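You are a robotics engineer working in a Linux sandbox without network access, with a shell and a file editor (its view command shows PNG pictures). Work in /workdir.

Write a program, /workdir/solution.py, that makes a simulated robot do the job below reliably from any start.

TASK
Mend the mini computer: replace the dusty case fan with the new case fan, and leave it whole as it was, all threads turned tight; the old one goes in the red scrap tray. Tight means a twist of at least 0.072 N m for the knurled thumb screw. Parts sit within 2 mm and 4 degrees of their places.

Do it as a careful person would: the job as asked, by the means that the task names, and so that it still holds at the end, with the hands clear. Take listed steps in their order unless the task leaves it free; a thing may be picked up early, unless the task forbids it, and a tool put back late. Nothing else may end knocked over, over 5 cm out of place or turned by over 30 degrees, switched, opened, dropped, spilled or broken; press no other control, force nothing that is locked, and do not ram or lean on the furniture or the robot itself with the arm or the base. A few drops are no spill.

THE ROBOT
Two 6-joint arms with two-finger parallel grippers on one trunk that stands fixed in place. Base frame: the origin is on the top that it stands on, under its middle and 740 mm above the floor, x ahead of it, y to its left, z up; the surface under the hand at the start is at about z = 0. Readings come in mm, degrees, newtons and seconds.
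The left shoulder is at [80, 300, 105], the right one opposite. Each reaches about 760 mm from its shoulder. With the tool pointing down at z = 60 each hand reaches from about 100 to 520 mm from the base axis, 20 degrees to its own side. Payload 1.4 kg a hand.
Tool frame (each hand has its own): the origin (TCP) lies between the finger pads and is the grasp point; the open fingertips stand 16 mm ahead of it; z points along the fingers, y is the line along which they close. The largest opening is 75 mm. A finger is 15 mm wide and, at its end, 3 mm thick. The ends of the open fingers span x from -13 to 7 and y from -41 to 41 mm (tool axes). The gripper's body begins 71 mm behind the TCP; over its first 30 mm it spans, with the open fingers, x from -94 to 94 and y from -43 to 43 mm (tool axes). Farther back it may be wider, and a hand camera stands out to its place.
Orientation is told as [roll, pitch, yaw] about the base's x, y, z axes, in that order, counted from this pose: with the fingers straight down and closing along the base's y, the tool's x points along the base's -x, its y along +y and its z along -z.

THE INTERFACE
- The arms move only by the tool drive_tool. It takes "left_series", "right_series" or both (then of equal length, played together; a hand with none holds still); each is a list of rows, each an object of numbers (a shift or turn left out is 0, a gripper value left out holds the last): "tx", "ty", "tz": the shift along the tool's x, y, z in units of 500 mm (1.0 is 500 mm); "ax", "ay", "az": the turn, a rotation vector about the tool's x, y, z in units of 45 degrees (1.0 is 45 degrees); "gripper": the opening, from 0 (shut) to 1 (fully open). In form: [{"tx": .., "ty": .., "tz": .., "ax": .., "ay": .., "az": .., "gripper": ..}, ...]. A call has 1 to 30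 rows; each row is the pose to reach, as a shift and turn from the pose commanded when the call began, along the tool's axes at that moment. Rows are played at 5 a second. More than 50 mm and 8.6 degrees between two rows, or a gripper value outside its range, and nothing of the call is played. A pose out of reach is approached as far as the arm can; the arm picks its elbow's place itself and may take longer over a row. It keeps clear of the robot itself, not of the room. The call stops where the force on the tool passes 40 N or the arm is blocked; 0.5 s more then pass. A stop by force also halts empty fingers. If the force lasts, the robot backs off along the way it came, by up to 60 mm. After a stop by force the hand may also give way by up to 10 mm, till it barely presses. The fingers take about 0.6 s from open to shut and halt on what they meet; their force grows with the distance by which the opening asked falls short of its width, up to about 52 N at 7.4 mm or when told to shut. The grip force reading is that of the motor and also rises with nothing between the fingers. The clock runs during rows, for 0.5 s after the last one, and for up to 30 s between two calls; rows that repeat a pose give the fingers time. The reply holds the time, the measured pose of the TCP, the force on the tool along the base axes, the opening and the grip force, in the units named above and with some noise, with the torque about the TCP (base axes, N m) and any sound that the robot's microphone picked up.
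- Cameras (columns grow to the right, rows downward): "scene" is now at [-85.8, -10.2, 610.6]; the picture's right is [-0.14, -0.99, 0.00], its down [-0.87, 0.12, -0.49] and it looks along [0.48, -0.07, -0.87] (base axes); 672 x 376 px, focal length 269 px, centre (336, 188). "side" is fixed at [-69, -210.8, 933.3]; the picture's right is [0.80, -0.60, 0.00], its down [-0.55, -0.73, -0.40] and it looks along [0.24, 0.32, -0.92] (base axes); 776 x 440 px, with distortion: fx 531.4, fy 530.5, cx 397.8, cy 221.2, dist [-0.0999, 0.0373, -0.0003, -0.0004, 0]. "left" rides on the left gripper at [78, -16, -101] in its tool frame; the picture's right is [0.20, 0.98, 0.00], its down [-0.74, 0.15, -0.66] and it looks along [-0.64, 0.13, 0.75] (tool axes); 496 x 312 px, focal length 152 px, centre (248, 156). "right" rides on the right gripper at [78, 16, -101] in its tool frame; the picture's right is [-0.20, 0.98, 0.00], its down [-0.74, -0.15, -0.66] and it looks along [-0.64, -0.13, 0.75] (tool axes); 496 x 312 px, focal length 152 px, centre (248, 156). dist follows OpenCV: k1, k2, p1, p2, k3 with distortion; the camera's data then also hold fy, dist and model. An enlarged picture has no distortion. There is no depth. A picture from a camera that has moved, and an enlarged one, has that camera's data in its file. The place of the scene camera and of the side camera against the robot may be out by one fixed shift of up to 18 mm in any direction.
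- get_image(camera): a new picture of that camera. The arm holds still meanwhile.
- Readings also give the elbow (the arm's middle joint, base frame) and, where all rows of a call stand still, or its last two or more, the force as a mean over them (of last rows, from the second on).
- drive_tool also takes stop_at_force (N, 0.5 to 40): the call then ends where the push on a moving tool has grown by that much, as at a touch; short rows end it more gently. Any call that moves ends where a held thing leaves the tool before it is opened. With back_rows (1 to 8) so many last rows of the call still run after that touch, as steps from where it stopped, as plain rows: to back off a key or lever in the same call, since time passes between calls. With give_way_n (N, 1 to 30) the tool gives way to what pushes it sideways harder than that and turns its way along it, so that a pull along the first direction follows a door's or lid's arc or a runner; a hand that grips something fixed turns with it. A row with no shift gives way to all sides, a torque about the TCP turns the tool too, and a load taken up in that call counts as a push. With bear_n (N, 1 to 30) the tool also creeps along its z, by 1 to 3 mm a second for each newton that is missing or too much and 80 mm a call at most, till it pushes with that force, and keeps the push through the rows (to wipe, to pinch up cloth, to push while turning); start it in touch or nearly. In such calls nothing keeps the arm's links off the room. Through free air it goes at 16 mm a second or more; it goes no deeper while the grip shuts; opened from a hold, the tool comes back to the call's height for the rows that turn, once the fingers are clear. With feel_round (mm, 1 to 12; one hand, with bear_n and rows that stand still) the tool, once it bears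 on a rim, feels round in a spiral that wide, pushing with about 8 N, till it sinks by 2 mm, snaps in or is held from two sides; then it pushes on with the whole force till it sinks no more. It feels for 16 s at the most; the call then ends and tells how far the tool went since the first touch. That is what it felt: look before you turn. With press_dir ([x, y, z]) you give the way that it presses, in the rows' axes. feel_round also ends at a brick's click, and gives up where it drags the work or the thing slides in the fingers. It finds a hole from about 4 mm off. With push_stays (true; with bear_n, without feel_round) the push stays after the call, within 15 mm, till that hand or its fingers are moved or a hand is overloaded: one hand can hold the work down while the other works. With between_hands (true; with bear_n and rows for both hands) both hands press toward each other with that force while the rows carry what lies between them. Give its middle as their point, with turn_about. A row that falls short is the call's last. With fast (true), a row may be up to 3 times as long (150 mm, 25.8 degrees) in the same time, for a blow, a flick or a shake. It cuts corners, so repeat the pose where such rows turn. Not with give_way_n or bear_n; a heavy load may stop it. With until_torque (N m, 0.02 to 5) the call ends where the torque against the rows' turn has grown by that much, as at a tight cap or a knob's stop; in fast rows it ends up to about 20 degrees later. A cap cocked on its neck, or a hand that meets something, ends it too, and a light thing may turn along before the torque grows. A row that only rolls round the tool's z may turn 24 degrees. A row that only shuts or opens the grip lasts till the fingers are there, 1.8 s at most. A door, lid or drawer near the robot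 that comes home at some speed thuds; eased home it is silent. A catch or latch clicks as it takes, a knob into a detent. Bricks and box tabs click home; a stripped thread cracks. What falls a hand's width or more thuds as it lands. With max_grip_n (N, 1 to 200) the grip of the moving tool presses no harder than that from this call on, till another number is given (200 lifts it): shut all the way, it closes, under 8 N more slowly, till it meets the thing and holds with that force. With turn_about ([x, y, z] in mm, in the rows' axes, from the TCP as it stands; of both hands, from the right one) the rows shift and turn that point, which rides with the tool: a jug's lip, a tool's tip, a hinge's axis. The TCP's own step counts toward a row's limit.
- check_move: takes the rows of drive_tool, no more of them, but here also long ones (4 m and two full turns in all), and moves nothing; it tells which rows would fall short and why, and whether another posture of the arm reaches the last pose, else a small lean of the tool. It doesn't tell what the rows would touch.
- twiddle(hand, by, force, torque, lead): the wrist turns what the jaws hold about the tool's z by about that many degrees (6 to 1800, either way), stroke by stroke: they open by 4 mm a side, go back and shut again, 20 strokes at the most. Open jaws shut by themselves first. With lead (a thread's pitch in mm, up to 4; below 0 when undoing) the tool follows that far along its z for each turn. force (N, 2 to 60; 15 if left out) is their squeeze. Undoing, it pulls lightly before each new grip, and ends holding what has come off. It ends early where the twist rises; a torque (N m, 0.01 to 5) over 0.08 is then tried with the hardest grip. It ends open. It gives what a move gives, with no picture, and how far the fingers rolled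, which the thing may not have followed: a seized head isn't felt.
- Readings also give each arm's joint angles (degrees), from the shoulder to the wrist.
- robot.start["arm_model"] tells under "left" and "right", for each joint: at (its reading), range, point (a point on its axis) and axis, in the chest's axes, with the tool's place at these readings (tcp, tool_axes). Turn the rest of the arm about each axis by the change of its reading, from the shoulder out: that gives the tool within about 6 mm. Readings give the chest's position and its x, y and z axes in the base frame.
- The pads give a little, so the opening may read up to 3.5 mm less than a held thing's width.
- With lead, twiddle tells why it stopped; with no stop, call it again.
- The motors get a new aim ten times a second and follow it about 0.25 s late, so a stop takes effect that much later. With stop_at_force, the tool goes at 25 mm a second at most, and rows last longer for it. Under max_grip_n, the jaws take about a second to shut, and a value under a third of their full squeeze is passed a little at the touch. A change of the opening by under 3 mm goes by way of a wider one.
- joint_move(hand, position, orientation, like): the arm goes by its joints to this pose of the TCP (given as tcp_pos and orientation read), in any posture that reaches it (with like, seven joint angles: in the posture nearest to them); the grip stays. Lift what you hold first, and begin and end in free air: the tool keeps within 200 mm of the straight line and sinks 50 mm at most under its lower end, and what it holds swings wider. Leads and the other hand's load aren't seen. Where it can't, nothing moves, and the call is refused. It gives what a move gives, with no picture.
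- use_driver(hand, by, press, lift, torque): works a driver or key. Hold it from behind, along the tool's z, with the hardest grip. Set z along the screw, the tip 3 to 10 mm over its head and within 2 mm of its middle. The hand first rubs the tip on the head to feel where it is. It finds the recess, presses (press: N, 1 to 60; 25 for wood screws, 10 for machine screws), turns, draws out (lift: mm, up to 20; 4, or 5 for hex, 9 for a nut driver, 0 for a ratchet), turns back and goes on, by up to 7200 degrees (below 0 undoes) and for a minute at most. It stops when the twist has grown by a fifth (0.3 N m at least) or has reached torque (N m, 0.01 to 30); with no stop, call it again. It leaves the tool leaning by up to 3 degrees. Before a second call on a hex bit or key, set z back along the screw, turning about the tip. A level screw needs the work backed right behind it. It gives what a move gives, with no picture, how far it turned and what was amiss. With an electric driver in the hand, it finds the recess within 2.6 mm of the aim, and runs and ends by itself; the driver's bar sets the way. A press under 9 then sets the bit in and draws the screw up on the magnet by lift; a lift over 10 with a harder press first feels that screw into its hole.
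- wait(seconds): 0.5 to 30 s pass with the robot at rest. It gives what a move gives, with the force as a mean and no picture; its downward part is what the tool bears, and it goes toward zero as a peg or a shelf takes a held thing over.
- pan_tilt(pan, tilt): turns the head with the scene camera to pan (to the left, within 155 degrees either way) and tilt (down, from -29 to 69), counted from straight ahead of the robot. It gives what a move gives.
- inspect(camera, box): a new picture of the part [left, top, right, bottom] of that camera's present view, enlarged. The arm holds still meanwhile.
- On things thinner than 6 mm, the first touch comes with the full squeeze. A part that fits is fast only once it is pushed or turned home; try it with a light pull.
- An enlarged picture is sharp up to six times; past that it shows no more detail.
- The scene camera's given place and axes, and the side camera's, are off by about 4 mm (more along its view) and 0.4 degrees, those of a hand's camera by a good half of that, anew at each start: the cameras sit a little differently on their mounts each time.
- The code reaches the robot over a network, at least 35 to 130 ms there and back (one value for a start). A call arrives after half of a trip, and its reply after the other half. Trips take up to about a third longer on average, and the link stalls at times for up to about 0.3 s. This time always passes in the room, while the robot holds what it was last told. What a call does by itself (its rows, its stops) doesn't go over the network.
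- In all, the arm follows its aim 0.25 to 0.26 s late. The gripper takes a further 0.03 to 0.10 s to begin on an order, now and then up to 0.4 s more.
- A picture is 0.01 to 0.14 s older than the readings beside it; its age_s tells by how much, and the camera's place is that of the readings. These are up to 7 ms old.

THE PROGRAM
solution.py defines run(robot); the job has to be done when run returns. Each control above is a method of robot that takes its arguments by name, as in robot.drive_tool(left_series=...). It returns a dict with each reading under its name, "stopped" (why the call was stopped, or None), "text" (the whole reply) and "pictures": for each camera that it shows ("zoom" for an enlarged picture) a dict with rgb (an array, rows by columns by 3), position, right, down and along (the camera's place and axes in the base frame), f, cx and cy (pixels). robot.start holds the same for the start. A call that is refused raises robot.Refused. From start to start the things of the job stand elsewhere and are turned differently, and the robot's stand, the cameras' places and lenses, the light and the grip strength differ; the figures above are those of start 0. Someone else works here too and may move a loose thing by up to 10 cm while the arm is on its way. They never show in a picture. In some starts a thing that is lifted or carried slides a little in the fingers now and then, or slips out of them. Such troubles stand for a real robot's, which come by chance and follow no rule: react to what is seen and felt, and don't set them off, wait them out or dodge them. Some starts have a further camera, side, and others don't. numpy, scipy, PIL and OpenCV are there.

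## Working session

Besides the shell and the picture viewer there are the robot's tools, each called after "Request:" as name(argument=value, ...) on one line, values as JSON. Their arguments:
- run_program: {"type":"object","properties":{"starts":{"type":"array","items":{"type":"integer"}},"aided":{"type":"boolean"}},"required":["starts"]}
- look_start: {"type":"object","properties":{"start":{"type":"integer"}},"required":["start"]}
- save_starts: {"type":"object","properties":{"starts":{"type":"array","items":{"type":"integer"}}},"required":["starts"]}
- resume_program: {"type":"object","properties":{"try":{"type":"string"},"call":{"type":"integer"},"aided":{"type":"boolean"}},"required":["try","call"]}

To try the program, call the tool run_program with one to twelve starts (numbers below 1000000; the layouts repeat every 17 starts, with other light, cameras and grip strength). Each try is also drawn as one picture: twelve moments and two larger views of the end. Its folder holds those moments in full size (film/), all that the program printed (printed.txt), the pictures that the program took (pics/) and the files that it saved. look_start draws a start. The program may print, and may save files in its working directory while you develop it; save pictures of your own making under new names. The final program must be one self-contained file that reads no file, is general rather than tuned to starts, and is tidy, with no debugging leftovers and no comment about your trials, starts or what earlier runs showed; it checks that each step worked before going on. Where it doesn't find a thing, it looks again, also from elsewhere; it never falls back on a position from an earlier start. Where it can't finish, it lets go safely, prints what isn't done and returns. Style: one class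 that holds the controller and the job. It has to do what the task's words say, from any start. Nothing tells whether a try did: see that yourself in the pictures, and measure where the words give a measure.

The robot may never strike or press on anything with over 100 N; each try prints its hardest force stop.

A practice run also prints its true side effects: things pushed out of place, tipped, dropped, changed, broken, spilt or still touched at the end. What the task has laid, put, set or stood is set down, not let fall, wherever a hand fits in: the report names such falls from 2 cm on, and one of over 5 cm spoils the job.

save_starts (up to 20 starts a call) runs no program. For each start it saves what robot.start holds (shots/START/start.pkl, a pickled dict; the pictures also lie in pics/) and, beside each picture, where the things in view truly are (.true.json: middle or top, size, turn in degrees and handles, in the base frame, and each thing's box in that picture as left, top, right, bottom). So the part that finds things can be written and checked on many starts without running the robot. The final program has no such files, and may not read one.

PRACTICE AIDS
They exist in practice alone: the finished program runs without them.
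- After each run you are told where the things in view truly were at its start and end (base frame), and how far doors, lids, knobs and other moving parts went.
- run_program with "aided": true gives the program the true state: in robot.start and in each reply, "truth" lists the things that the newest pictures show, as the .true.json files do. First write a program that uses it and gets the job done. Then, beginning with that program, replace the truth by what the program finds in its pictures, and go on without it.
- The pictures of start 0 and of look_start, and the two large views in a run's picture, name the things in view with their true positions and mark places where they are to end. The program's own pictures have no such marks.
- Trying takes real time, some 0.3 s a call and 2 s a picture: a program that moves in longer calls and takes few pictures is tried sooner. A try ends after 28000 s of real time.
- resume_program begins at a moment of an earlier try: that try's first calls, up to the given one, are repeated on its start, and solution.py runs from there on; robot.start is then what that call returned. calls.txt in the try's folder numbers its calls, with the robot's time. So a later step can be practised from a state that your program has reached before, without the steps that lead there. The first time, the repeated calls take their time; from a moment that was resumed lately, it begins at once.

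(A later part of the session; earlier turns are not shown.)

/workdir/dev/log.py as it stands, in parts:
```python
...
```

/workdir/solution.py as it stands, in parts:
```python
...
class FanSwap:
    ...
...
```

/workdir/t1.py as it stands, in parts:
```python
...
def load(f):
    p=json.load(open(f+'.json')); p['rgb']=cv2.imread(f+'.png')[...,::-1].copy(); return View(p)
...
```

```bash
        """How badly the open fingers, and far less the gripper above them, would meet other things."""
        body, *fingers = (np.vstack([hull, (hull[:, None] + hull).reshape(-1, 3) / 2]) for hull in finger_hulls(item.width + 12))
        total = 0.0
        for points, weight in ((apply(hand, body), 0.5), (apply(hand, np.vstack(fingers)), 40)):
            i, j = np.rint((points[:, :2] - TABLE[0, 0, :2]) / CELL).astype(int).T
            heights = self.heights[np.clip(i, 0, TABLE.shape[0] - 1), np.clip(j, 0, TABLE.shape[1] - 1)]
            total += weight * np.mean(heights > np.maximum(points[:, 2], 5))
        return total

    def plan(self, item, goals):
        """The arm, grip and goal with which the item is moved most easily."""
        options = []
        for arm in self.arms.values():
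            for grip in item.grips:
                taking = strain(arm, item.pose @ grip) + self.crowding(item, item.pose @ grip)
                costs = [taking + strain(arm, goal @ grip) + norm(gap(item.pose, goal)) / 300 for goal in goals]
                for k in np.argsort(costs)[:12]:
                    options.append((costs[k] + self.crowding(item, goals[k] @ grip), arm, grip, goals[k]))
        for cost, arm, grip, goal in sorted(options, key=lambda option: option[0]):
            if cost < 30 and self.can_reach(arm, item.pose @ grip) and self.can_reach(arm, goal @ grip):
                return arm, grip, goal
        raise RuntimeError(f"no hand can take the {item.name} to its place")

    def free_places(self, item):
        """Poses on the bare table with room all round."""
        places = []
        for yaw in (0, 90):
            room = (abs(rotation((0, 0, yaw)) @ item.size)[:2] + 50) / CELL
            taken = cv2.dilate(self.heights, np.ones(room.astype(int) | 1), borderValue=1)
            for point in TABLE[::3, ::3][taken[::3, ::3] == 0]:
                places += [frame(point, yaw), frame(point, yaw + 180)]
        return places

    # ------------------------------------------------------------ handling the parts

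    def see_held(self, arm):
        """Measure how the thing lies in the fingers now."""
        item = arm.held
        item.pose = self.tool(arm) @ arm.in_hand
        if not self.grips(arm, item):
            raise RuntimeError(f"the {item.name} has slipped out of the fingers")
        self.look(arm.side, item, (1, 3, 8))
        arm.in_hand = inv(self.tool(arm)) @ item.pose

    def pick(self, arm, item, grip):
        self.open_to(arm, item.width + 11)
        self.travel(arm, item.pose @ grip)
        self.look(arm.side, item, (2, 5))
        for _ in range(4):
            self.glide(arm, item.pose @ raised(grip, 14))
            self.look(arm.side, item)
            if norm(gap(self.tool(arm), item.pose @ raised(grip, 14))) < 2:
                break
        self.feel(arm, item.pose @ grip, 8)
        if norm(gap(self.tool(arm), item.pose @ grip)) > 4 or not self.pinch(arm, item, 25):
            raise RuntimeError(f"the fingers did not get the {item.name}")
        arm.held, arm.in_hand = item, inv(self.tool(arm)) @ item.pose
        self.top = self.case
        self.case_may_slide(2)
        if self.feel(arm, raised(self.tool(arm), item.entry + 3), 15):
            raise RuntimeError(f"the {item.name} did not come up")
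        self.glide(arm, at_height(self.tool(arm), HOVER))
        self.see_held(arm)

    def let_go(self, arm):
        """Ease off, open, rise, and look where the thing has come to lie."""
        item, arm.held = arm.held, None
        item.pose = self.tool(arm) @ arm.in_hand
        self.drive(arm, [raised(self.tool(arm), 0.3)])
        self.open_to(arm, item.width + 9)
        self.case_may_slide(2)
        self.glide(arm, at_height(self.tool(arm), min(self.tool(arm)[2, 3] + 50, HOVER)))

    def set_down(self, arm, goal):
        """Lower the held thing, level, till it rests on what is below."""
        self.glide(arm, raised(goal, 25) @ inv(arm.in_hand))
        self.see_held(arm)
        self.glide(arm, raised(goal, 10) @ inv(arm.in_hand))
        self.feel(arm, raised(goal, -7) @ inv(arm.in_hand), 4)
        self.let_go(arm)

    def seat_of(self, item):
        return nearest(alike(item, self.case.pose @ item.seat), item.pose)

    def misfit(self, item):
        """How far the item's ends are beside its seat, how far it is above it, and how much it is tilted."""
        local = inv(self.seat_of(item)) @ item.pose
        aside = np.hypot(norm(local[:2, 3]), np.radians(yaw_of(local)) * item.size.max() / 2)
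        return aside, local[2, 3], tilt_of(local)

    def seated(self, item):
        aside, above, tilt = self.misfit(item)
        return aside < 1.8 and abs(above) < 1.8 and tilt < 3

    def see_both(self, arm):
        """Measure the held thing against the case. The lid hides the case from the hand, but not from the head."""
        item = arm.held
        self.see_held(arm)
        camera = "scene" if item is self.lid else arm.side
        view = self.view(camera, np.vstack([hull_of(self.case, self.case.pose, 8), hull_of(item, item.pose, 8)]))
        if item is self.lid:
            view = behind(view, [apply(self.tool(arm), corners_of(-100, 100, -50, 50, -200, -60))])
            fit = find(view, item, item.pose, 6, 2, 0.5, 0.2)
            if fit.share < SURE:
                raise RuntimeError("the lid is not to be seen over the case")
            item.pose, arm.in_hand = fit.pose, inv(self.tool(arm)) @ fit.pose
        else:
            view = behind(view, [hull_of(item, item.pose)])
            if not (self.track(view, self.case) or self.track(view, self.case, 4)):
                raise RuntimeError("the computer is not where it was")

    def insert(self, arm):
        """Line the held thing up just above its pins and lower it; where it catches, lift it and line up anew."""
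        item = arm.held
        for _ in range(24):
            self.see_both(arm)
            aside, above, tilt = self.misfit(item)
            if above < 1.0 and self.seated(item):
                return self.let_go(arm)
            hand = self.seat_of(item) @ inv(arm.in_hand)
            if above < item.entry + 5 and tilt < 1.5 and aside < (0.6 if above > item.entry - 3 else 1.2):
                self.feel(arm, raised(hand, -1.5), 7)
                self.case_may_slide(1)
            else:
                self.glide(arm, raised(hand, item.entry + (7 if above > item.entry + 10 else 2.5)))
        raise RuntimeError(f"the {item.name} does not go into its seat")

    def back_off(self):
        """Set down what a hand still holds, on a free place, and take the hands up."""
        for arm in self.arms.values():
            item = arm.held
            if item and self.grips(arm, item):
                places = self.free_places(item)
                goal = min(places, key=lambda place: strain(arm, place @ inv(arm.in_hand)) + norm(gap(item.pose, place)) / 300)
                self.travel(arm, goal @ inv(arm.in_hand))
                self.feel(arm, raised(goal, -7) @ inv(arm.in_hand), 8)
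                self.let_go(arm)
            arm.held = None
            if self.tool(arm)[2, 3] < HOVER - 4:
                self.open_to(arm, self.opening(arm) + 8)
                self.glide(arm, at_height(self.tool(arm), HOVER))

    # ------------------------------------------------------------ the steps

    def find_part(self, item):
        self.survey()
        if item.pose is None and item is not self.new_fan:
            item.pose = self.case.pose @ item.seat
        if item is not self.top:
            self.locate(item)
        self.map_table(item)

    def set_aside(self, item):
        self.find_part(item)
        arm, grip, goal = self.plan(item, self.free_places(item))
        self.pick(arm, item, grip)
        self.travel(arm, goal @ inv(arm.in_hand))
        self.set_down(arm, goal)
        self.look(arm.side, item)

    def scrap(self, item):
        self.find_part(item)
        floor = raised(np.eye(4), 4)
        arm, grip, goal = self.plan(item, alike(item, levelled(self.tray.pose, 0) @ floor))
        self.pick(arm, item, grip)
        self.travel(arm, goal @ inv(arm.in_hand))
        self.look(arm.side, self.tray, (2, 5))
        self.set_down(arm, nearest(alike(item, self.tray.pose @ floor), goal))
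        self.look(arm.side, item)
        if norm(apply(inv(self.tray.pose), item.pose[:3, 3])) > 25:
            raise RuntimeError(f"the {item.name} is not in the tray")

    def build_in(self, item):
        self.find_part(item)
        arm, grip, goal = self.plan(item, alike(item, self.case.pose @ item.seat))
        self.pick(arm, item, grip)
        self.travel(arm, goal @ inv(arm.in_hand))
        self.insert(arm)
        if item is not self.lid:
            self.look(arm.side, self.case)
            self.look(arm.side, item)
        else:
            self.clear_view()
            self.look("scene", item)
        if not self.seated(item):
            raise RuntimeError(f"the {item.name} does not sit in its place")
        if item is self.lid:
            self.top = self.lid

    def screw_rise(self):
        """How far the thumb screw stands above its tight place, by the scene camera."""
        self.survey()
        seat = self.case.pose @ self.screw.seat
        view = self.view("scene", hull_of(self.screw, seat, 30))
        fit = max((refine(view, seat, self.screw.looks[0], (0.01, 0.01, 9, 0.01, 0.01, 0.01), (5, 3, 2, 2), raised(seat, z))
                   for z in range(0, 10, 2)), key=lambda fit: fit.hits)
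        return fit.pose[2, 3] - seat[2, 3]

    def over_screw(self, arm, rise, roll):
        """The hand's pose on the screw's head, rolled from the middle of the wrist's range."""
        hand = raised(self.case.pose @ self.screw.seat @ self.screw.grips[0], rise)
        return moved(hand, np.r_[0, 0, 0, self.case.pose[:3, 2] * (bearing(arm, hand[:3, 3])[1] + roll - yaw_of(hand))])

    def stroke(self, arm, rise, first, last, **options):
        """Grip the head at one roll and turn it to another; tells why the turn was stopped, and the twist at its end."""
        here = self.tool(arm)
        if norm(gap(here, self.over_screw(arm, rise, 0))[:3]) > 8:
            self.open_to(arm, 30)
            self.travel(arm, self.over_screw(arm, rise, first))
            self.look(arm.side, self.lid)
            self.glide(arm, self.over_screw(arm, rise + 15, first))
            if self.feel(arm, self.over_screw(arm, rise, first), 8):
                raise RuntimeError("the fingers do not get round the thumb screw")
        else:
            roll = wrapped(yaw_of(here) - bearing(arm, here[:3, 3])[1])
            self.fly(arm, [self.over_screw(arm, rise, r) for r in np.linspace(roll, first, int(abs(first - roll) / 7) + 2)[1:]])
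        self.look(arm.side, self.lid)
        for _ in range(2):
            if norm(gap(self.tool(arm), self.over_screw(arm, rise, first))[:3]) > 1:
                self.glide(arm, self.over_screw(arm, rise, first))
        if not self.pinch(arm, self.screw, 30):
            raise RuntimeError("the fingers did not get the thumb screw")
        rolls = np.linspace(first, last, int(abs(last - first) / 7) + 2)[1:]
        stopped = self.drive(arm, [self.over_screw(arm, rise + PITCH * (r - first) / 360, r) for r in rolls], 0, **options)
        twist = self.now[arm.side + "_wrist_torque"][2]
        self.open_to(arm, 27)
        self.case_may_slide(2)
        return stopped, twist

    def screw_arm(self):
        return min(self.arms.values(), key=lambda arm: abs(bearing(arm, self.over_screw(arm, 0, 0)[:3, 3])[0] - 280))

    def undo_screw(self):
        for _ in range(3):
            rise = self.screw_rise()
            if rise > THREAD - 0.6:
                return
            arm = self.screw_arm()
            for height in np.arange(max(rise, 0), THREAD + 0.6, PITCH / 2):
                self.stroke(arm, min(height, THREAD), -90, 90)
        raise RuntimeError("the thumb screw does not come up")

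    def tighten_screw(self):
        rise = self.screw_rise()
        arm = self.screw_arm()
        for height in np.arange(rise, -1.5, -PITCH / 2):
            stopped, twist = self.stroke(arm, max(height, 0), 90, -90, until_torque=0.12)
            if stopped:
                break
        for _ in range(2):
            stopped, twist = self.stroke(arm, 0, 12, -12)
        if self.screw_rise() > 1:
            raise RuntimeError("the thumb screw is not down")

    def persist(self, step, *items):
        for tries_left in range(5, -1, -1):
            try:
                return step(*items)
            except (RuntimeError, self.robot.Refused) as trouble:
                print(f"{trouble}")
                self.back_off()
                if not tries_left:
                    raise

    def get_ready(self):
        for arm in self.arms.values():
            self.wake(arm)
        self.survey()
        self.locate(self.new_fan, [0])
        for arm in self.arms.values():
            self.calibrate(arm)

    def steps(self):
        return [("find the things", self.get_ready),
                ("undo the thumb screw", self.undo_screw),
                *((f"take off the {item.name}", self.set_aside, item) for item in (self.lid, self.bridge, self.duct)),
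                ("put the dusty fan in the scrap tray", self.scrap, self.old_fan),
                *((f"fit the {item.name}", self.build_in, item) for item in (self.new_fan, self.duct, self.bridge, self.lid)),
                ("tighten the thumb screw", self.tighten_screw)]

    def run(self):
        steps = self.steps()
        while steps:
            try:
                self.persist(*steps[0][1:])
            except (RuntimeError, self.robot.Refused):
                print("Not done: " + "; ".join(step[0] for step in steps))
                return
            steps.pop(0)


def run(robot):
    FanSwap(robot).run()
E
cat > dev/log.py <<'E'


# ================= development wrapper (not part of the final program)
import pickle, time, os, base64, zlib, traceback
np.set_printoptions(precision=2, suppress=True, linewidth=220)
LOG = open('log.txt', 'w')
D = SimpleNamespace(calls=0, pics=0, clock=0, truth=None, depth=0, views=[])
def log(*a): print(f'{D.calls:4d} {D.clock:6.0f}', ' ' * D.depth, *a, file=LOG, flush=True)
def ps(T): return f'({T[0,3]:.1f},{T[1,3]:.1f},{T[2,3]:.1f} y{yaw_of(T):.1f} t{tilt_of(T):.1f})'
def short(a):
    if isinstance(a, np.ndarray) and a.shape == (4, 4): return ps(a)
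    if isinstance(a, SimpleNamespace): return getattr(a, 'name', None) or getattr(a, 'side', None) or getattr(a, 'camera', '?')
    if isinstance(a, (list, tuple)): return '[' + ','.join(short(x) for x in a) + ']' if len(a) < 6 else f'[{len(a)}]'
    if isinstance(a, float): return f'{a:.2f}'
    return str(a)
KEYS = ('case fan', 'computer', 'thumb', 'duct', 'bridge', 'tray')
def truth():
    if D.truth: log('TRUTH', '; '.join(f"{t['name'][-12:]} {[int(c) for c in t['centre']]} y{t['yaw']:.0f} t{t['tilt']}" for t in D.truth if 'centre' in t and any(k in t['name'] for k in KEYS)))
class Spy:
    def __init__(s, r): s.r = r; s.start = r.start; s.Refused = r.Refused
    def __getattr__(s, n):
        def f(**k):
            r = getattr(s.r, n)(**k)
            if n != 'check_move' or COUNT_CHECKS: D.calls += 1
            D.clock = r.get('clock', D.clock); D.truth = r.pop('truth', D.truth)
            if n == 'check_move' and 'short' in r['text']: log('check', r['text'][:170])
            if n == 'drive_tool':
                h = 'left' if 'left_series' in k else 'right'
                ex = [l for l in r['text'].split('\n') if not l.startswith(('left_', 'right_', 'chest', 'head', 'clock'))]
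                log('.', h[0], len(k[h + '_series']), {a: b for a, b in k.items() if 'series' not in a} or '', r[h + '_tcp_pos'], 'F', r[h + '_force'], 'Tz', r[h + '_wrist_torque'][2], 'o', r[h + '_opening'], ('!! ' + ' '.join(ex)) if ex else '')
            return r
        return f
COUNT_CHECKS = True
_find = find
def find(view, item, guess, *a):
    t = time.process_time(); fit = _find(view, item, guess, *a)
    log('fit', view.n, view.camera, item.name, f'r{a[0]:.0f} share {fit.share:.2f} hits {fit.hits:.0f}/{len(fit.edges)}', ps(fit.pose), 'd', gap(guess, fit.pose).round(1), f'{time.process_time()-t:.1f}s')
    D.views.append((view.n, view.pose.copy(), view.f, view.centre, np.packbits(view.hidden), item.name, guess, a, fit.pose.copy(), fit.edges.astype(np.float32)))
    return fit
class Dev(FanSwap):
    def view(s, *a):
        v = FanSwap.view(s, *a); v.n = D.calls; cv2.imwrite(f'v{v.n:04d}.png', v.rgb[..., ::-1]); return v
    def learn(s, view, fit):
        FanSwap.learn(s, view, fit); log('learn', s.state[SLOTS[view.camera]], s.state[18:])
def traced(n):
    g = getattr(FanSwap, n)
    def f(s, *a, **k):
        if n in ENTER: log(n.upper(), *map(short, a), k or '')
        D.depth += 1
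        try: r = g(s, *a, **k)
        except Exception as e:
            if not getattr(e, 'told', 0): log('RAISED', n, repr(e)); e.told = 1; truth()
            raise
        finally: D.depth -= 1
        if r is not None: log(n, '->', short(r))
        if n in ('glide', 'feel'): log(n, 'miss', gap(a[1], s.tool(a[0])).round(1))
        if n in ('stroke', 'see_both', 'screw_rise', 'set_aside', 'scrap', 'build_in', 'pick'): truth()
        if n == 'wake': log('mount', a[0].mount[:3, 3])
        return r
    setattr(Dev, n, f)
ENTER = 'wake calibrate search pick let_go set_down insert back_off set_aside scrap build_in stroke undo_screw tighten_screw survey'.split()
for n in ENTER + 'plan misfit screw_rise glide feel'.split():
    if hasattr(FanSwap, n): traced(n)
def dump(job):
    d = {k: v for k, v in vars(job).items() if k not in ('robot', 'lenses', 'now') and not hasattr(v, 'looks')}
    d['poses'] = {k: v.pose for k, v in vars(job).items() if hasattr(v, 'looks') and k != 'top'}; d['topname'] = job.top.name
    d['lens'] = {k: (v.pose, v.f, v.centre, v.hidden.shape) for k, v in job.lenses.items()}; d['calls'] = D.calls
    return zlib.compress(pickle.dumps(d))
def run(robot):
    job = Dev(Spy(robot)); first = 0
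    if RESUME:
        first = RESUME[0]; d = pickle.loads(zlib.decompress(base64.b64decode(RESUME[1])))
        for k, p in d.pop('poses').items(): getattr(job, k).pose = p
        job.top = job.lid if d.pop('topname') == 'lid' else job.case; D.calls = d.pop('calls')
        job.lenses = {k: SimpleNamespace(pose=p, f=f, centre=c, hidden=np.zeros(s, np.uint8)) for k, (p, f, c, s) in d.pop('lens').items()}
        vars(job).update(d)
    steps = job.steps(); persist = job.persist; count = [first]
    job.steps = lambda: steps[first:LAST]
    def marked(*a):
        log('STEP', count[0], steps[count[0]][0]); open(f'state{count[0]}.bin', 'wb').write(dump(job)); count[0] += 1; return persist(*a)
    job.persist = marked
    try: job.run()
    except Exception: log(traceback.format_exc()); raise
    finally: log('END'); truth(); open('views.bin', 'wb').write(zlib.compress(pickle.dumps(D.views)))
E
cat > build.py <<'E'
import sys,glob,base64,pickle,zlib
from types import SimpleNamespace
# build.py final | dev [last] | resume run step [last]
src=''.join(open(f).read() for f in sorted(glob.glob('/workdir/src/[a-z]_*.py'))); a=sys.argv[1:]
if a[0]!='final':
    res=None; last=None
    if a[0]=='dev' and len(a)>1: last=int(a[1])
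    if a[0]=='resume':
        b=open(f'/workdir/runs/{a[1]}/state{a[2]}.bin','rb').read(); res=(int(a[2]),base64.b64encode(b).decode()); print('call',pickle.loads(zlib.decompress(b))['calls'])
        if len(a)>3: last=int(a[3])
    src+=open('/workdir/dev/log.py').read()+f'RESUME={res!r}\nLAST={last!r}\n'
open('/workdir/solution.py','w').write(src); compile(src,'s','exec')
E
python3 build.py dev 1; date
```

```text
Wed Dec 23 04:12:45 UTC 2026
```

Request:
run_program(starts=[3], aided=true)

```text
start 3: the program crashed; ended at 0 s after 0 calls; force stops 0; side effects: none; picture: runs/016_start3/film.png
truly, at the start (base frame, mm): new case fan middle [208.0, 189.0, 5.0], turned 86.0 degrees; mini computer lid middle [265.0, 30.0, 63.0], turned -90.0 degrees; knurled thumb screw middle [206.0, -29.0, 63.0], turned -90.0 degrees; scrap top [240.0, -170.0, 4.0], turned -90.0 degrees; green cross screwdriver middle [381.0, 385.0, 70.0], turned -90.0 degrees; screwdriver foot middle [380.0, 385.0, 20.0], turned -90.0 degrees; netbook blower middle [288.0, 380.0, 4.0], turned -90.0 degrees; red scrap tray middle [240.0, -170.0, 15.0], turned -90.0 degrees; screw rail middle [200.0, 365.0, 9.0], turned -90.0 degrees; flat netbook battery middle [290.0, 492.0, 17.0], turned 0.0 degrees; battery rest middle [290.0, 485.0, 6.0], turned 0.0 degrees; leaflet middle [485.0, 26.0, 133.0], turned -94.0 degrees; mini computer middle [265.0, 30.0, 29.0], turned -90.0 degrees; black pack lid middle [345.0, -660.0, 14.0], turned -90.0 degrees; nickel contact plate middle [167.0, -590.0, 15.0], turned -90.0 degrees; green guard board middle [222.0, -650.0, 15.0], turned -90.0 degrees
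truly, at the end (base frame, mm): new case fan middle [208.0, 189.0, 5.0], turned 86.0 degrees; mini computer lid middle [265.0, 30.0, 63.0], turned -90.0 degrees; knurled thumb screw middle [206.0, -29.0, 63.0], turned -90.0 degrees; scrap top [240.0, -170.0, 4.0], turned -90.0 degrees; green cross screwdriver middle [381.0, 385.0, 70.0], turned -90.0 degrees; screwdriver foot middle [380.0, 385.0, 20.0], turned -90.0 degrees; netbook blower middle [288.0, 380.0, 4.0], turned -90.0 degrees; red scrap tray middle [240.0, -170.0, 15.0], turned -90.0 degrees; screw rail middle [200.0, 365.0, 9.0], turned -90.0 degrees; flat netbook battery middle [290.0, 492.0, 17.0], turned 0.0 degrees; battery rest middle [290.0, 485.0, 6.0], turned 0.0 degrees; leaflet middle [485.0, 26.0, 133.0], turned -94.0 degrees; mini computer middle [265.0, 30.0, 29.0], turned -90.0 degrees; black pack lid middle [345.0, -660.0, 14.0], turned -90.0 degrees; nickel contact plate middle [167.0, -590.0, 15.0], turned -90.0 degrees; green guard board middle [222.0, -650.0, 15.0], turned -90.0 degrees
Traceback (most recent call last):
  File "solution.py", line 1129, in run
    try: job.run()
         ~~~~~~~^^
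  File "solution.py", line 1039, in run
    self.persist(*steps[0][1:])
    ~~~~~~~~~~~~^^^^^^^^^^^^^^^
  File "solution.py", line 1127, in marked
    log('STEP', count[0], steps[count[0]][0]); open(f'state{count[0]}.bin', 'wb').write(dump(job)); count[0] += 1; return persist(*a)
                                                                                        ~~~~^^^^^
  File "solution.py", line 1115, in dump
    return zlib.compress(pickle.dumps(d))
                         ~~~~~~~~~~~~^^^
AttributeError: Can't get local object 'run.<locals>.<lambda>'
```

```bash
cd /workdir; d=$(ls -d runs/* | tail -1); cut -c1-200 $d/log.txt | tail -90; tail -2 $d/calls.txt
```

```text
   0      0  STEP 0 find the things
   0      0  Traceback (most recent call last):
  File "solution.py", line 1129, in run
    try: job.run()
         ~~~~~~~^^
  File "solution.py", line 1039, in run
    self.persist(*steps[0][1:])
    ~~~~~~~~~~~~^^^^^^^^^^^^^^^
  File "solution.py", line 1127, in marked
    log('STEP', count[0], steps[count[0]][0]); open(f'state{count[0]}.bin', 'wb').write(dump(job)); count[0] += 1; return persist(*a)
                                                                                        ~~~~^^^^^
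  File "solution.py", line 1115, in dump
    return zlib.compress(pickle.dumps(d))
                         ~~~~~~~~~~~~^^^
AttributeError: Can't get local object 'run.<locals>.<lambda>'

   0      0  ENDtail: cannot open 'runs/016_start3/calls.txt' for reading: No such file or directory
```

```bash
cd /workdir && sed -i "s/not in ('robot', 'lenses', 'now')/not in ('robot', 'lenses', 'now', 'steps', 'persist')/" dev/log.py && wc -l src/* && python3 build.py dev 1
```

```text
  123 src/a_geom.py
  114 src/b_models.py
  145 src/c_vis.py
  101 src/d_arm.py
  564 src/e_job.py
 1047 total
```

Request:
run_program(starts=[3], aided=true)

```text
start 3: the program crashed; ended at 0 s after 0 calls; force stops 0; side effects: none; picture: runs/017_start3/film.png
truly, at the start (base frame, mm): new case fan middle [208.0, 189.0, 5.0], turned 86.0 degrees; mini computer lid middle [265.0, 30.0, 63.0], turned -90.0 degrees; knurled thumb screw middle [206.0, -29.0, 63.0], turned -90.0 degrees; scrap top [240.0, -170.0, 4.0], turned -90.0 degrees; green cross screwdriver middle [381.0, 385.0, 70.0], turned -90.0 degrees; screwdriver foot middle [380.0, 385.0, 20.0], turned -90.0 degrees; netbook blower middle [288.0, 380.0, 4.0], turned -90.0 degrees; red scrap tray middle [240.0, -170.0, 15.0], turned -90.0 degrees; screw rail middle [200.0, 365.0, 9.0], turned -90.0 degrees; flat netbook battery middle [290.0, 492.0, 17.0], turned 0.0 degrees; battery rest middle [290.0, 485.0, 6.0], turned 0.0 degrees; leaflet middle [485.0, 26.0, 133.0], turned -94.0 degrees; mini computer middle [265.0, 30.0, 29.0], turned -90.0 degrees; black pack lid middle [345.0, -660.0, 14.0], turned -90.0 degrees; nickel contact plate middle [167.0, -590.0, 15.0], turned -90.0 degrees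; green guard board middle [222.0, -650.0, 15.0], turned -90.0 degrees
truly, at the end (base frame, mm): new case fan middle [208.0, 189.0, 5.0], turned 86.0 degrees; mini computer lid middle [265.0, 30.0, 63.0], turned -90.0 degrees; knurled thumb screw middle [206.0, -29.0, 63.0], turned -90.0 degrees; scrap top [240.0, -170.0, 4.0], turned -90.0 degrees; green cross screwdriver middle [381.0, 385.0, 70.0], turned -90.0 degrees; screwdriver foot middle [380.0, 385.0, 20.0], turned -90.0 degrees; netbook blower middle [288.0, 380.0, 4.0], turned -90.0 degrees; red scrap tray middle [240.0, -170.0, 15.0], turned -90.0 degrees; screw rail middle [200.0, 365.0, 9.0], turned -90.0 degrees; flat netbook battery middle [290.0, 492.0, 17.0], turned 0.0 degrees; battery rest middle [290.0, 485.0, 6.0], turned 0.0 degrees; leaflet middle [485.0, 26.0, 133.0], turned -94.0 degrees; mini computer middle [265.0, 30.0, 29.0], turned -90.0 degrees; black pack lid middle [345.0, -660.0, 14.0], turned -90.0 degrees; nickel contact plate middle [167.0, -590.0, 15.0], turned -90.0 degrees; green guard board middle [222.0, -650.0, 15.0], turned -90.0 degrees
Traceback (most recent call last):
  File "solution.py", line 1129, in run
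    try: job.run()
         ~~~~~~~^^
  File "solution.py", line 1039, in run
    self.persist(*steps[0][1:])
    ~~~~~~~~~~~~^^^^^^^^^^^^^^^
  File "solution.py", line 1127, in marked
    log('STEP', count[0], steps[count[0]][0]); open(f'state{count[0]}.bin', 'wb').write(dump(job)); count[0] += 1; return persist(*a)
                                                                                        ~~~~^^^^^
  File "solution.py", line 1115, in dump
    return zlib.compress(pickle.dumps(d))
                         ~~~~~~~~~~~~^^^
AttributeError: Can't get local object 'Spy.__getattr__.<locals>.f'
```

```bash
cd /workdir; d=$(ls -d runs/* | tail -1); cut -c1-170 $d/log.txt | grep -v '  \. ' | tail -70; tail -2 $d/calls.txt
```

```text
   0      0  STEP 0 find the things
   0      0  Traceback (most recent call last):
  File "solution.py", line 1129, in run
    try: job.run()
         ~~~~~~~^^
  File "solution.py", line 1039, in run
    self.persist(*steps[0][1:])
    ~~~~~~~~~~~~^^^^^^^^^^^^^^^
  File "solution.py", line 1127, in marked
    log('STEP', count[0], steps[count[0]][0]); open(f'state{count[0]}.bin', 'wb').write(dump(job)); count[0] += 1; return persist(*a)
                                                                                        ~~~~^^^^^
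  File "solution.py", line 1115, in dump
    return zlib.compress(pickle.dumps(d))
                         ~~~~~~~~~~~~^^^
AttributeError: Can't get local object 'Spy.__getattr__.<locals>.f'

   0      0  ENDtail: cannot open 'runs/017_start3/calls.txt' for reading: No such file or directory
```

```bash
cd /workdir && sed -i "s/if hasattr(v, 'looks') and k != 'top'}/if hasattr(v, 'looks') and k not in ('top', 'robot')}/" dev/log.py && python3 build.py dev 1 && cat > smoke.py <<'E'
import pickle,runpy,os,numpy as np,cv2
os.makedirs('/tmp/smoke',exist_ok=True); os.chdir('/tmp/smoke')
G=runpy.run_path('/workdir/solution.py'); from scipy.spatial.transform import Rotation as Rot
class R:
    class Refused(Exception): pass
    def __init__(s): s.start=pickle.load(open('/workdir/shots/3/start.pkl','rb')); s.st=dict(s.start); s.arms={h:G['make_arm'](s.start,h) for h in('left','right')}
    def drive_tool(s,**k):
        h='left' if 'left_series' in k else 'right'; a=s.arms[h]; base=a.aim; assert len(k[h+'_series'])<=30
        for w in k[h+'_series']:
            T=base@G['frame']([500*w.get(x,0) for x in('tx','ty','tz')],axes=G['rotation']([45*w.get(x,0) for x in('ax','ay','az')])); g=G['gap'](a.aim,T)
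            assert np.linalg.norm(g[:3])<50 and np.linalg.norm(g[3:])<8.6,g
            a.aim=T; a.links=G['solve'](a,T,a.links)
        s.st[h+'_tcp_pos']=T[:3,3].round(1).tolist(); s.st[h+'_orientation']=Rot.from_matrix((T@G['DOWN'])[:3,:3]).as_euler('xyz',degrees=True).tolist(); s.st[h+'_joint angles']=np.insert(a.links,2,0).tolist(); return dict(s.st)
    def check_move(s,**k): return {'text':'ok'}
    def inspect(s,camera,box):
        p=dict(s.start['pictures'][camera]); H,W=p['rgb'].shape[:2]; k=W/(box[2]-box[0])
        p.update(rgb=cv2.warpAffine(p['rgb'],np.array([[k,0,-k*box[0]+(k-1)/2],[0,k,-k*box[1]+(k-1)/2]]),(W,H)),f=p['f']*k,cx=(p['cx']-box[0])*k,cy=(p['cy']-box[1])*k); return {'pictures':{'zoom':p}}
G['run'](R())
E
timeout 100 python3 smoke.py 2>&1 | tail; cut -c1-150 /tmp/smoke/log.txt | grep -v ' \. ' | head -20
```

```text
the new fan cannot be found
the new fan cannot be found
the new fan cannot be found
the new fan cannot be found
the new fan cannot be found
the new fan cannot be found
Not done: find the things
   0      0  STEP 0 find the things
   0      0  WAKE left 
   1      0   glide miss [ 0.7  0.5  0.6  0.3 -0.4  0.5]
   3      0   glide miss [-2.2  2.   0.6  0.2  0.4 -0.7]
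   6      0  mount [  75.69  -14.06 -101.56]
   6      0  WAKE right 
   7      0   glide miss [ 0.7 -0.6  0.6 -0.3 -0.4 -0.5]
   9      0   glide miss [-2.2 -0.2  0.6  0.4  0.4  0.7]
  23      0  mount [  78.67   18.05 -102.35]
  23      0  SURVEY 
  23      0   SEARCH lid [52.00] 
  24      0    fit 24 scene lid r300 share 0.54 hits 124/504 (445.6,-151.6,54.9 y-6.6 t4.2) d [205.6 128.4   2.9  -2.9  -3.   -6.5] 1.1s
  24      0    fit 24 scene lid r300 share 0.93 hits 199/504 (275.7,31.9,57.5 y90.1 t4.2) d [  35.7 -248.1    5.5    0.9   -4.6   90.1] 1.1s
  25      0    fit 25 scene lid r10 share 0.63 hits 155/504 (274.1,32.3,56.8 y90.1 t1.0) d [-1.6  0.4 -0.7 -4.4  2.2 -0. ] 0.1s
  26      0   fit 26 scene thumb screw r9 share 0.20 hits 7/36 (343.8,-36.9,56.0 y90.1 t0.9) d [ 10.6 -10.3   0.1   0.1   0.1  -0. ] 0.0s
  26      0   fit 26 scene thumb screw r9 share 0.18 hits 7/36 (343.8,91.9,54.0 y-179.9 t1.0) d [10.9  0.4  0.1  0.   0.1 -0. ] 0.0s
  26      0   fit 26 scene thumb screw r9 share 0.04 hits 2/36 (202.3,91.9,53.6 y-89.9 t1.0) d [-12.6   0.7  -0.1  -0.   -0.1   0. ] 0.0s
  26      0   fit 26 scene thumb screw r9 share 0.40 hits 14/36 (212.9,-27.7,55.6 y0.1 t1.0) d [-2.3 -0.9 -0.  -0.  -0.   0. ] 0.0s
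  27      0   fit 27 scene lid r6 share 0.59 hits 140/504 (274.5,32.5,56.1 y0.2 t0.8) d [ 0.5  0.2 -0.7  0.2 -0.   0.1] 0.0s
  28      0   fit 28 scene lid r24 share 0.61 hits 151/504 (274.0,32.4,56.9 y0.2 t0.9) d [-0.   0.1  0.1  0.   0.   0. ] 0.1s
```

```bash
cd /workdir && python3 build.py dev 2; cat > L <<'E'
#!/bin/bash
# L run-glob [from to] : condensed log; V=1 keeps moves
d=$(ls -d /workdir/runs/$1* | tail -1)
awk -v a=${2:-0} -v b=${3:-99999} '($1+0>=a && $1+0<=b) || $1 !~ /^[0-9]+$/' $d/log.txt | if [ -z "$V" ]; then awk '$3!="." || /!!/'; else cat; fi | sed -E 's/ +/ /g; s/\[ /[/g; s/ \]/]/g; s/, /,/g' | cut -c1-${W:-210}
E
chmod +x L
```

```text
(no output)
```

Request:
run_program(starts=[3], aided=true)

```text
start 3: the program ran to its end; ended at 365 s after 171 calls; force stops 0; side effects: none; picture: runs/018_start3/film.png
truly, at the start (base frame, mm): new case fan middle [208.0, 189.0, 5.0], turned 86.0 degrees; mini computer lid middle [265.0, 30.0, 63.0], turned -90.0 degrees; knurled thumb screw middle [206.0, -29.0, 63.0], turned -90.0 degrees; scrap top [240.0, -170.0, 4.0], turned -90.0 degrees; green cross screwdriver middle [381.0, 385.0, 70.0], turned -90.0 degrees; screwdriver foot middle [380.0, 385.0, 20.0], turned -90.0 degrees; netbook blower middle [288.0, 380.0, 4.0], turned -90.0 degrees; red scrap tray middle [240.0, -170.0, 15.0], turned -90.0 degrees; screw rail middle [200.0, 365.0, 9.0], turned -90.0 degrees; flat netbook battery middle [290.0, 492.0, 17.0], turned 0.0 degrees; battery rest middle [290.0, 485.0, 6.0], turned 0.0 degrees; leaflet middle [485.0, 26.0, 133.0], turned -94.0 degrees; mini computer middle [265.0, 30.0, 29.0], turned -90.0 degrees; black pack lid middle [345.0, -660.0, 14.0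], turned -90.0 degrees; nickel contact plate middle [167.0, -590.0, 15.0], turned -90.0 degrees; green guard board middle [222.0, -650.0, 15.0], turned -90.0 degrees
truly, at the end (base frame, mm): new case fan middle [208.0, 189.0, 5.0], turned 86.0 degrees; mini computer lid middle [265.0, 30.0, 63.0], turned -90.0 degrees; knurled thumb screw middle [206.0, -29.0, 65.0], turned 91.0 degrees; scrap top [240.0, -170.0, 4.0], turned -90.0 degrees; mini computer middle [265.0, 30.0, 29.0], turned -90.0 degrees; red scrap tray middle [240.0, -170.0, 15.0], turned -90.0 degrees; screw rail middle [200.0, 365.0, 9.0], turned -90.0 degrees; flat netbook battery middle [290.0, 492.0, 17.0], turned 0.0 degrees; battery rest middle [290.0, 485.0, 6.0], turned 0.0 degrees; netbook blower middle [288.0, 380.0, 4.0], turned -90.0 degrees; leaflet middle [485.0, 26.0, 133.0], turned -94.0 degrees; green cross screwdriver middle [381.0, 385.0, 70.0], turned -90.0 degrees; blue netbook middle [285.0, 700.0, 13.0], turned -90.0 degrees; screwdriver foot middle [380.0, 385.0, 20.0], turned -90.0 degrees
row 1 steps farther than a row can; nothing moved
row 1 steps farther than a row can; nothing moved
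row 1 steps farther than a row can; nothing moved
row 1 steps farther than a row can; nothing moved
row 1 steps farther than a row can; nothing moved
row 1 steps farther than a row can; nothing moved
Not done: undo the thumb screw
```

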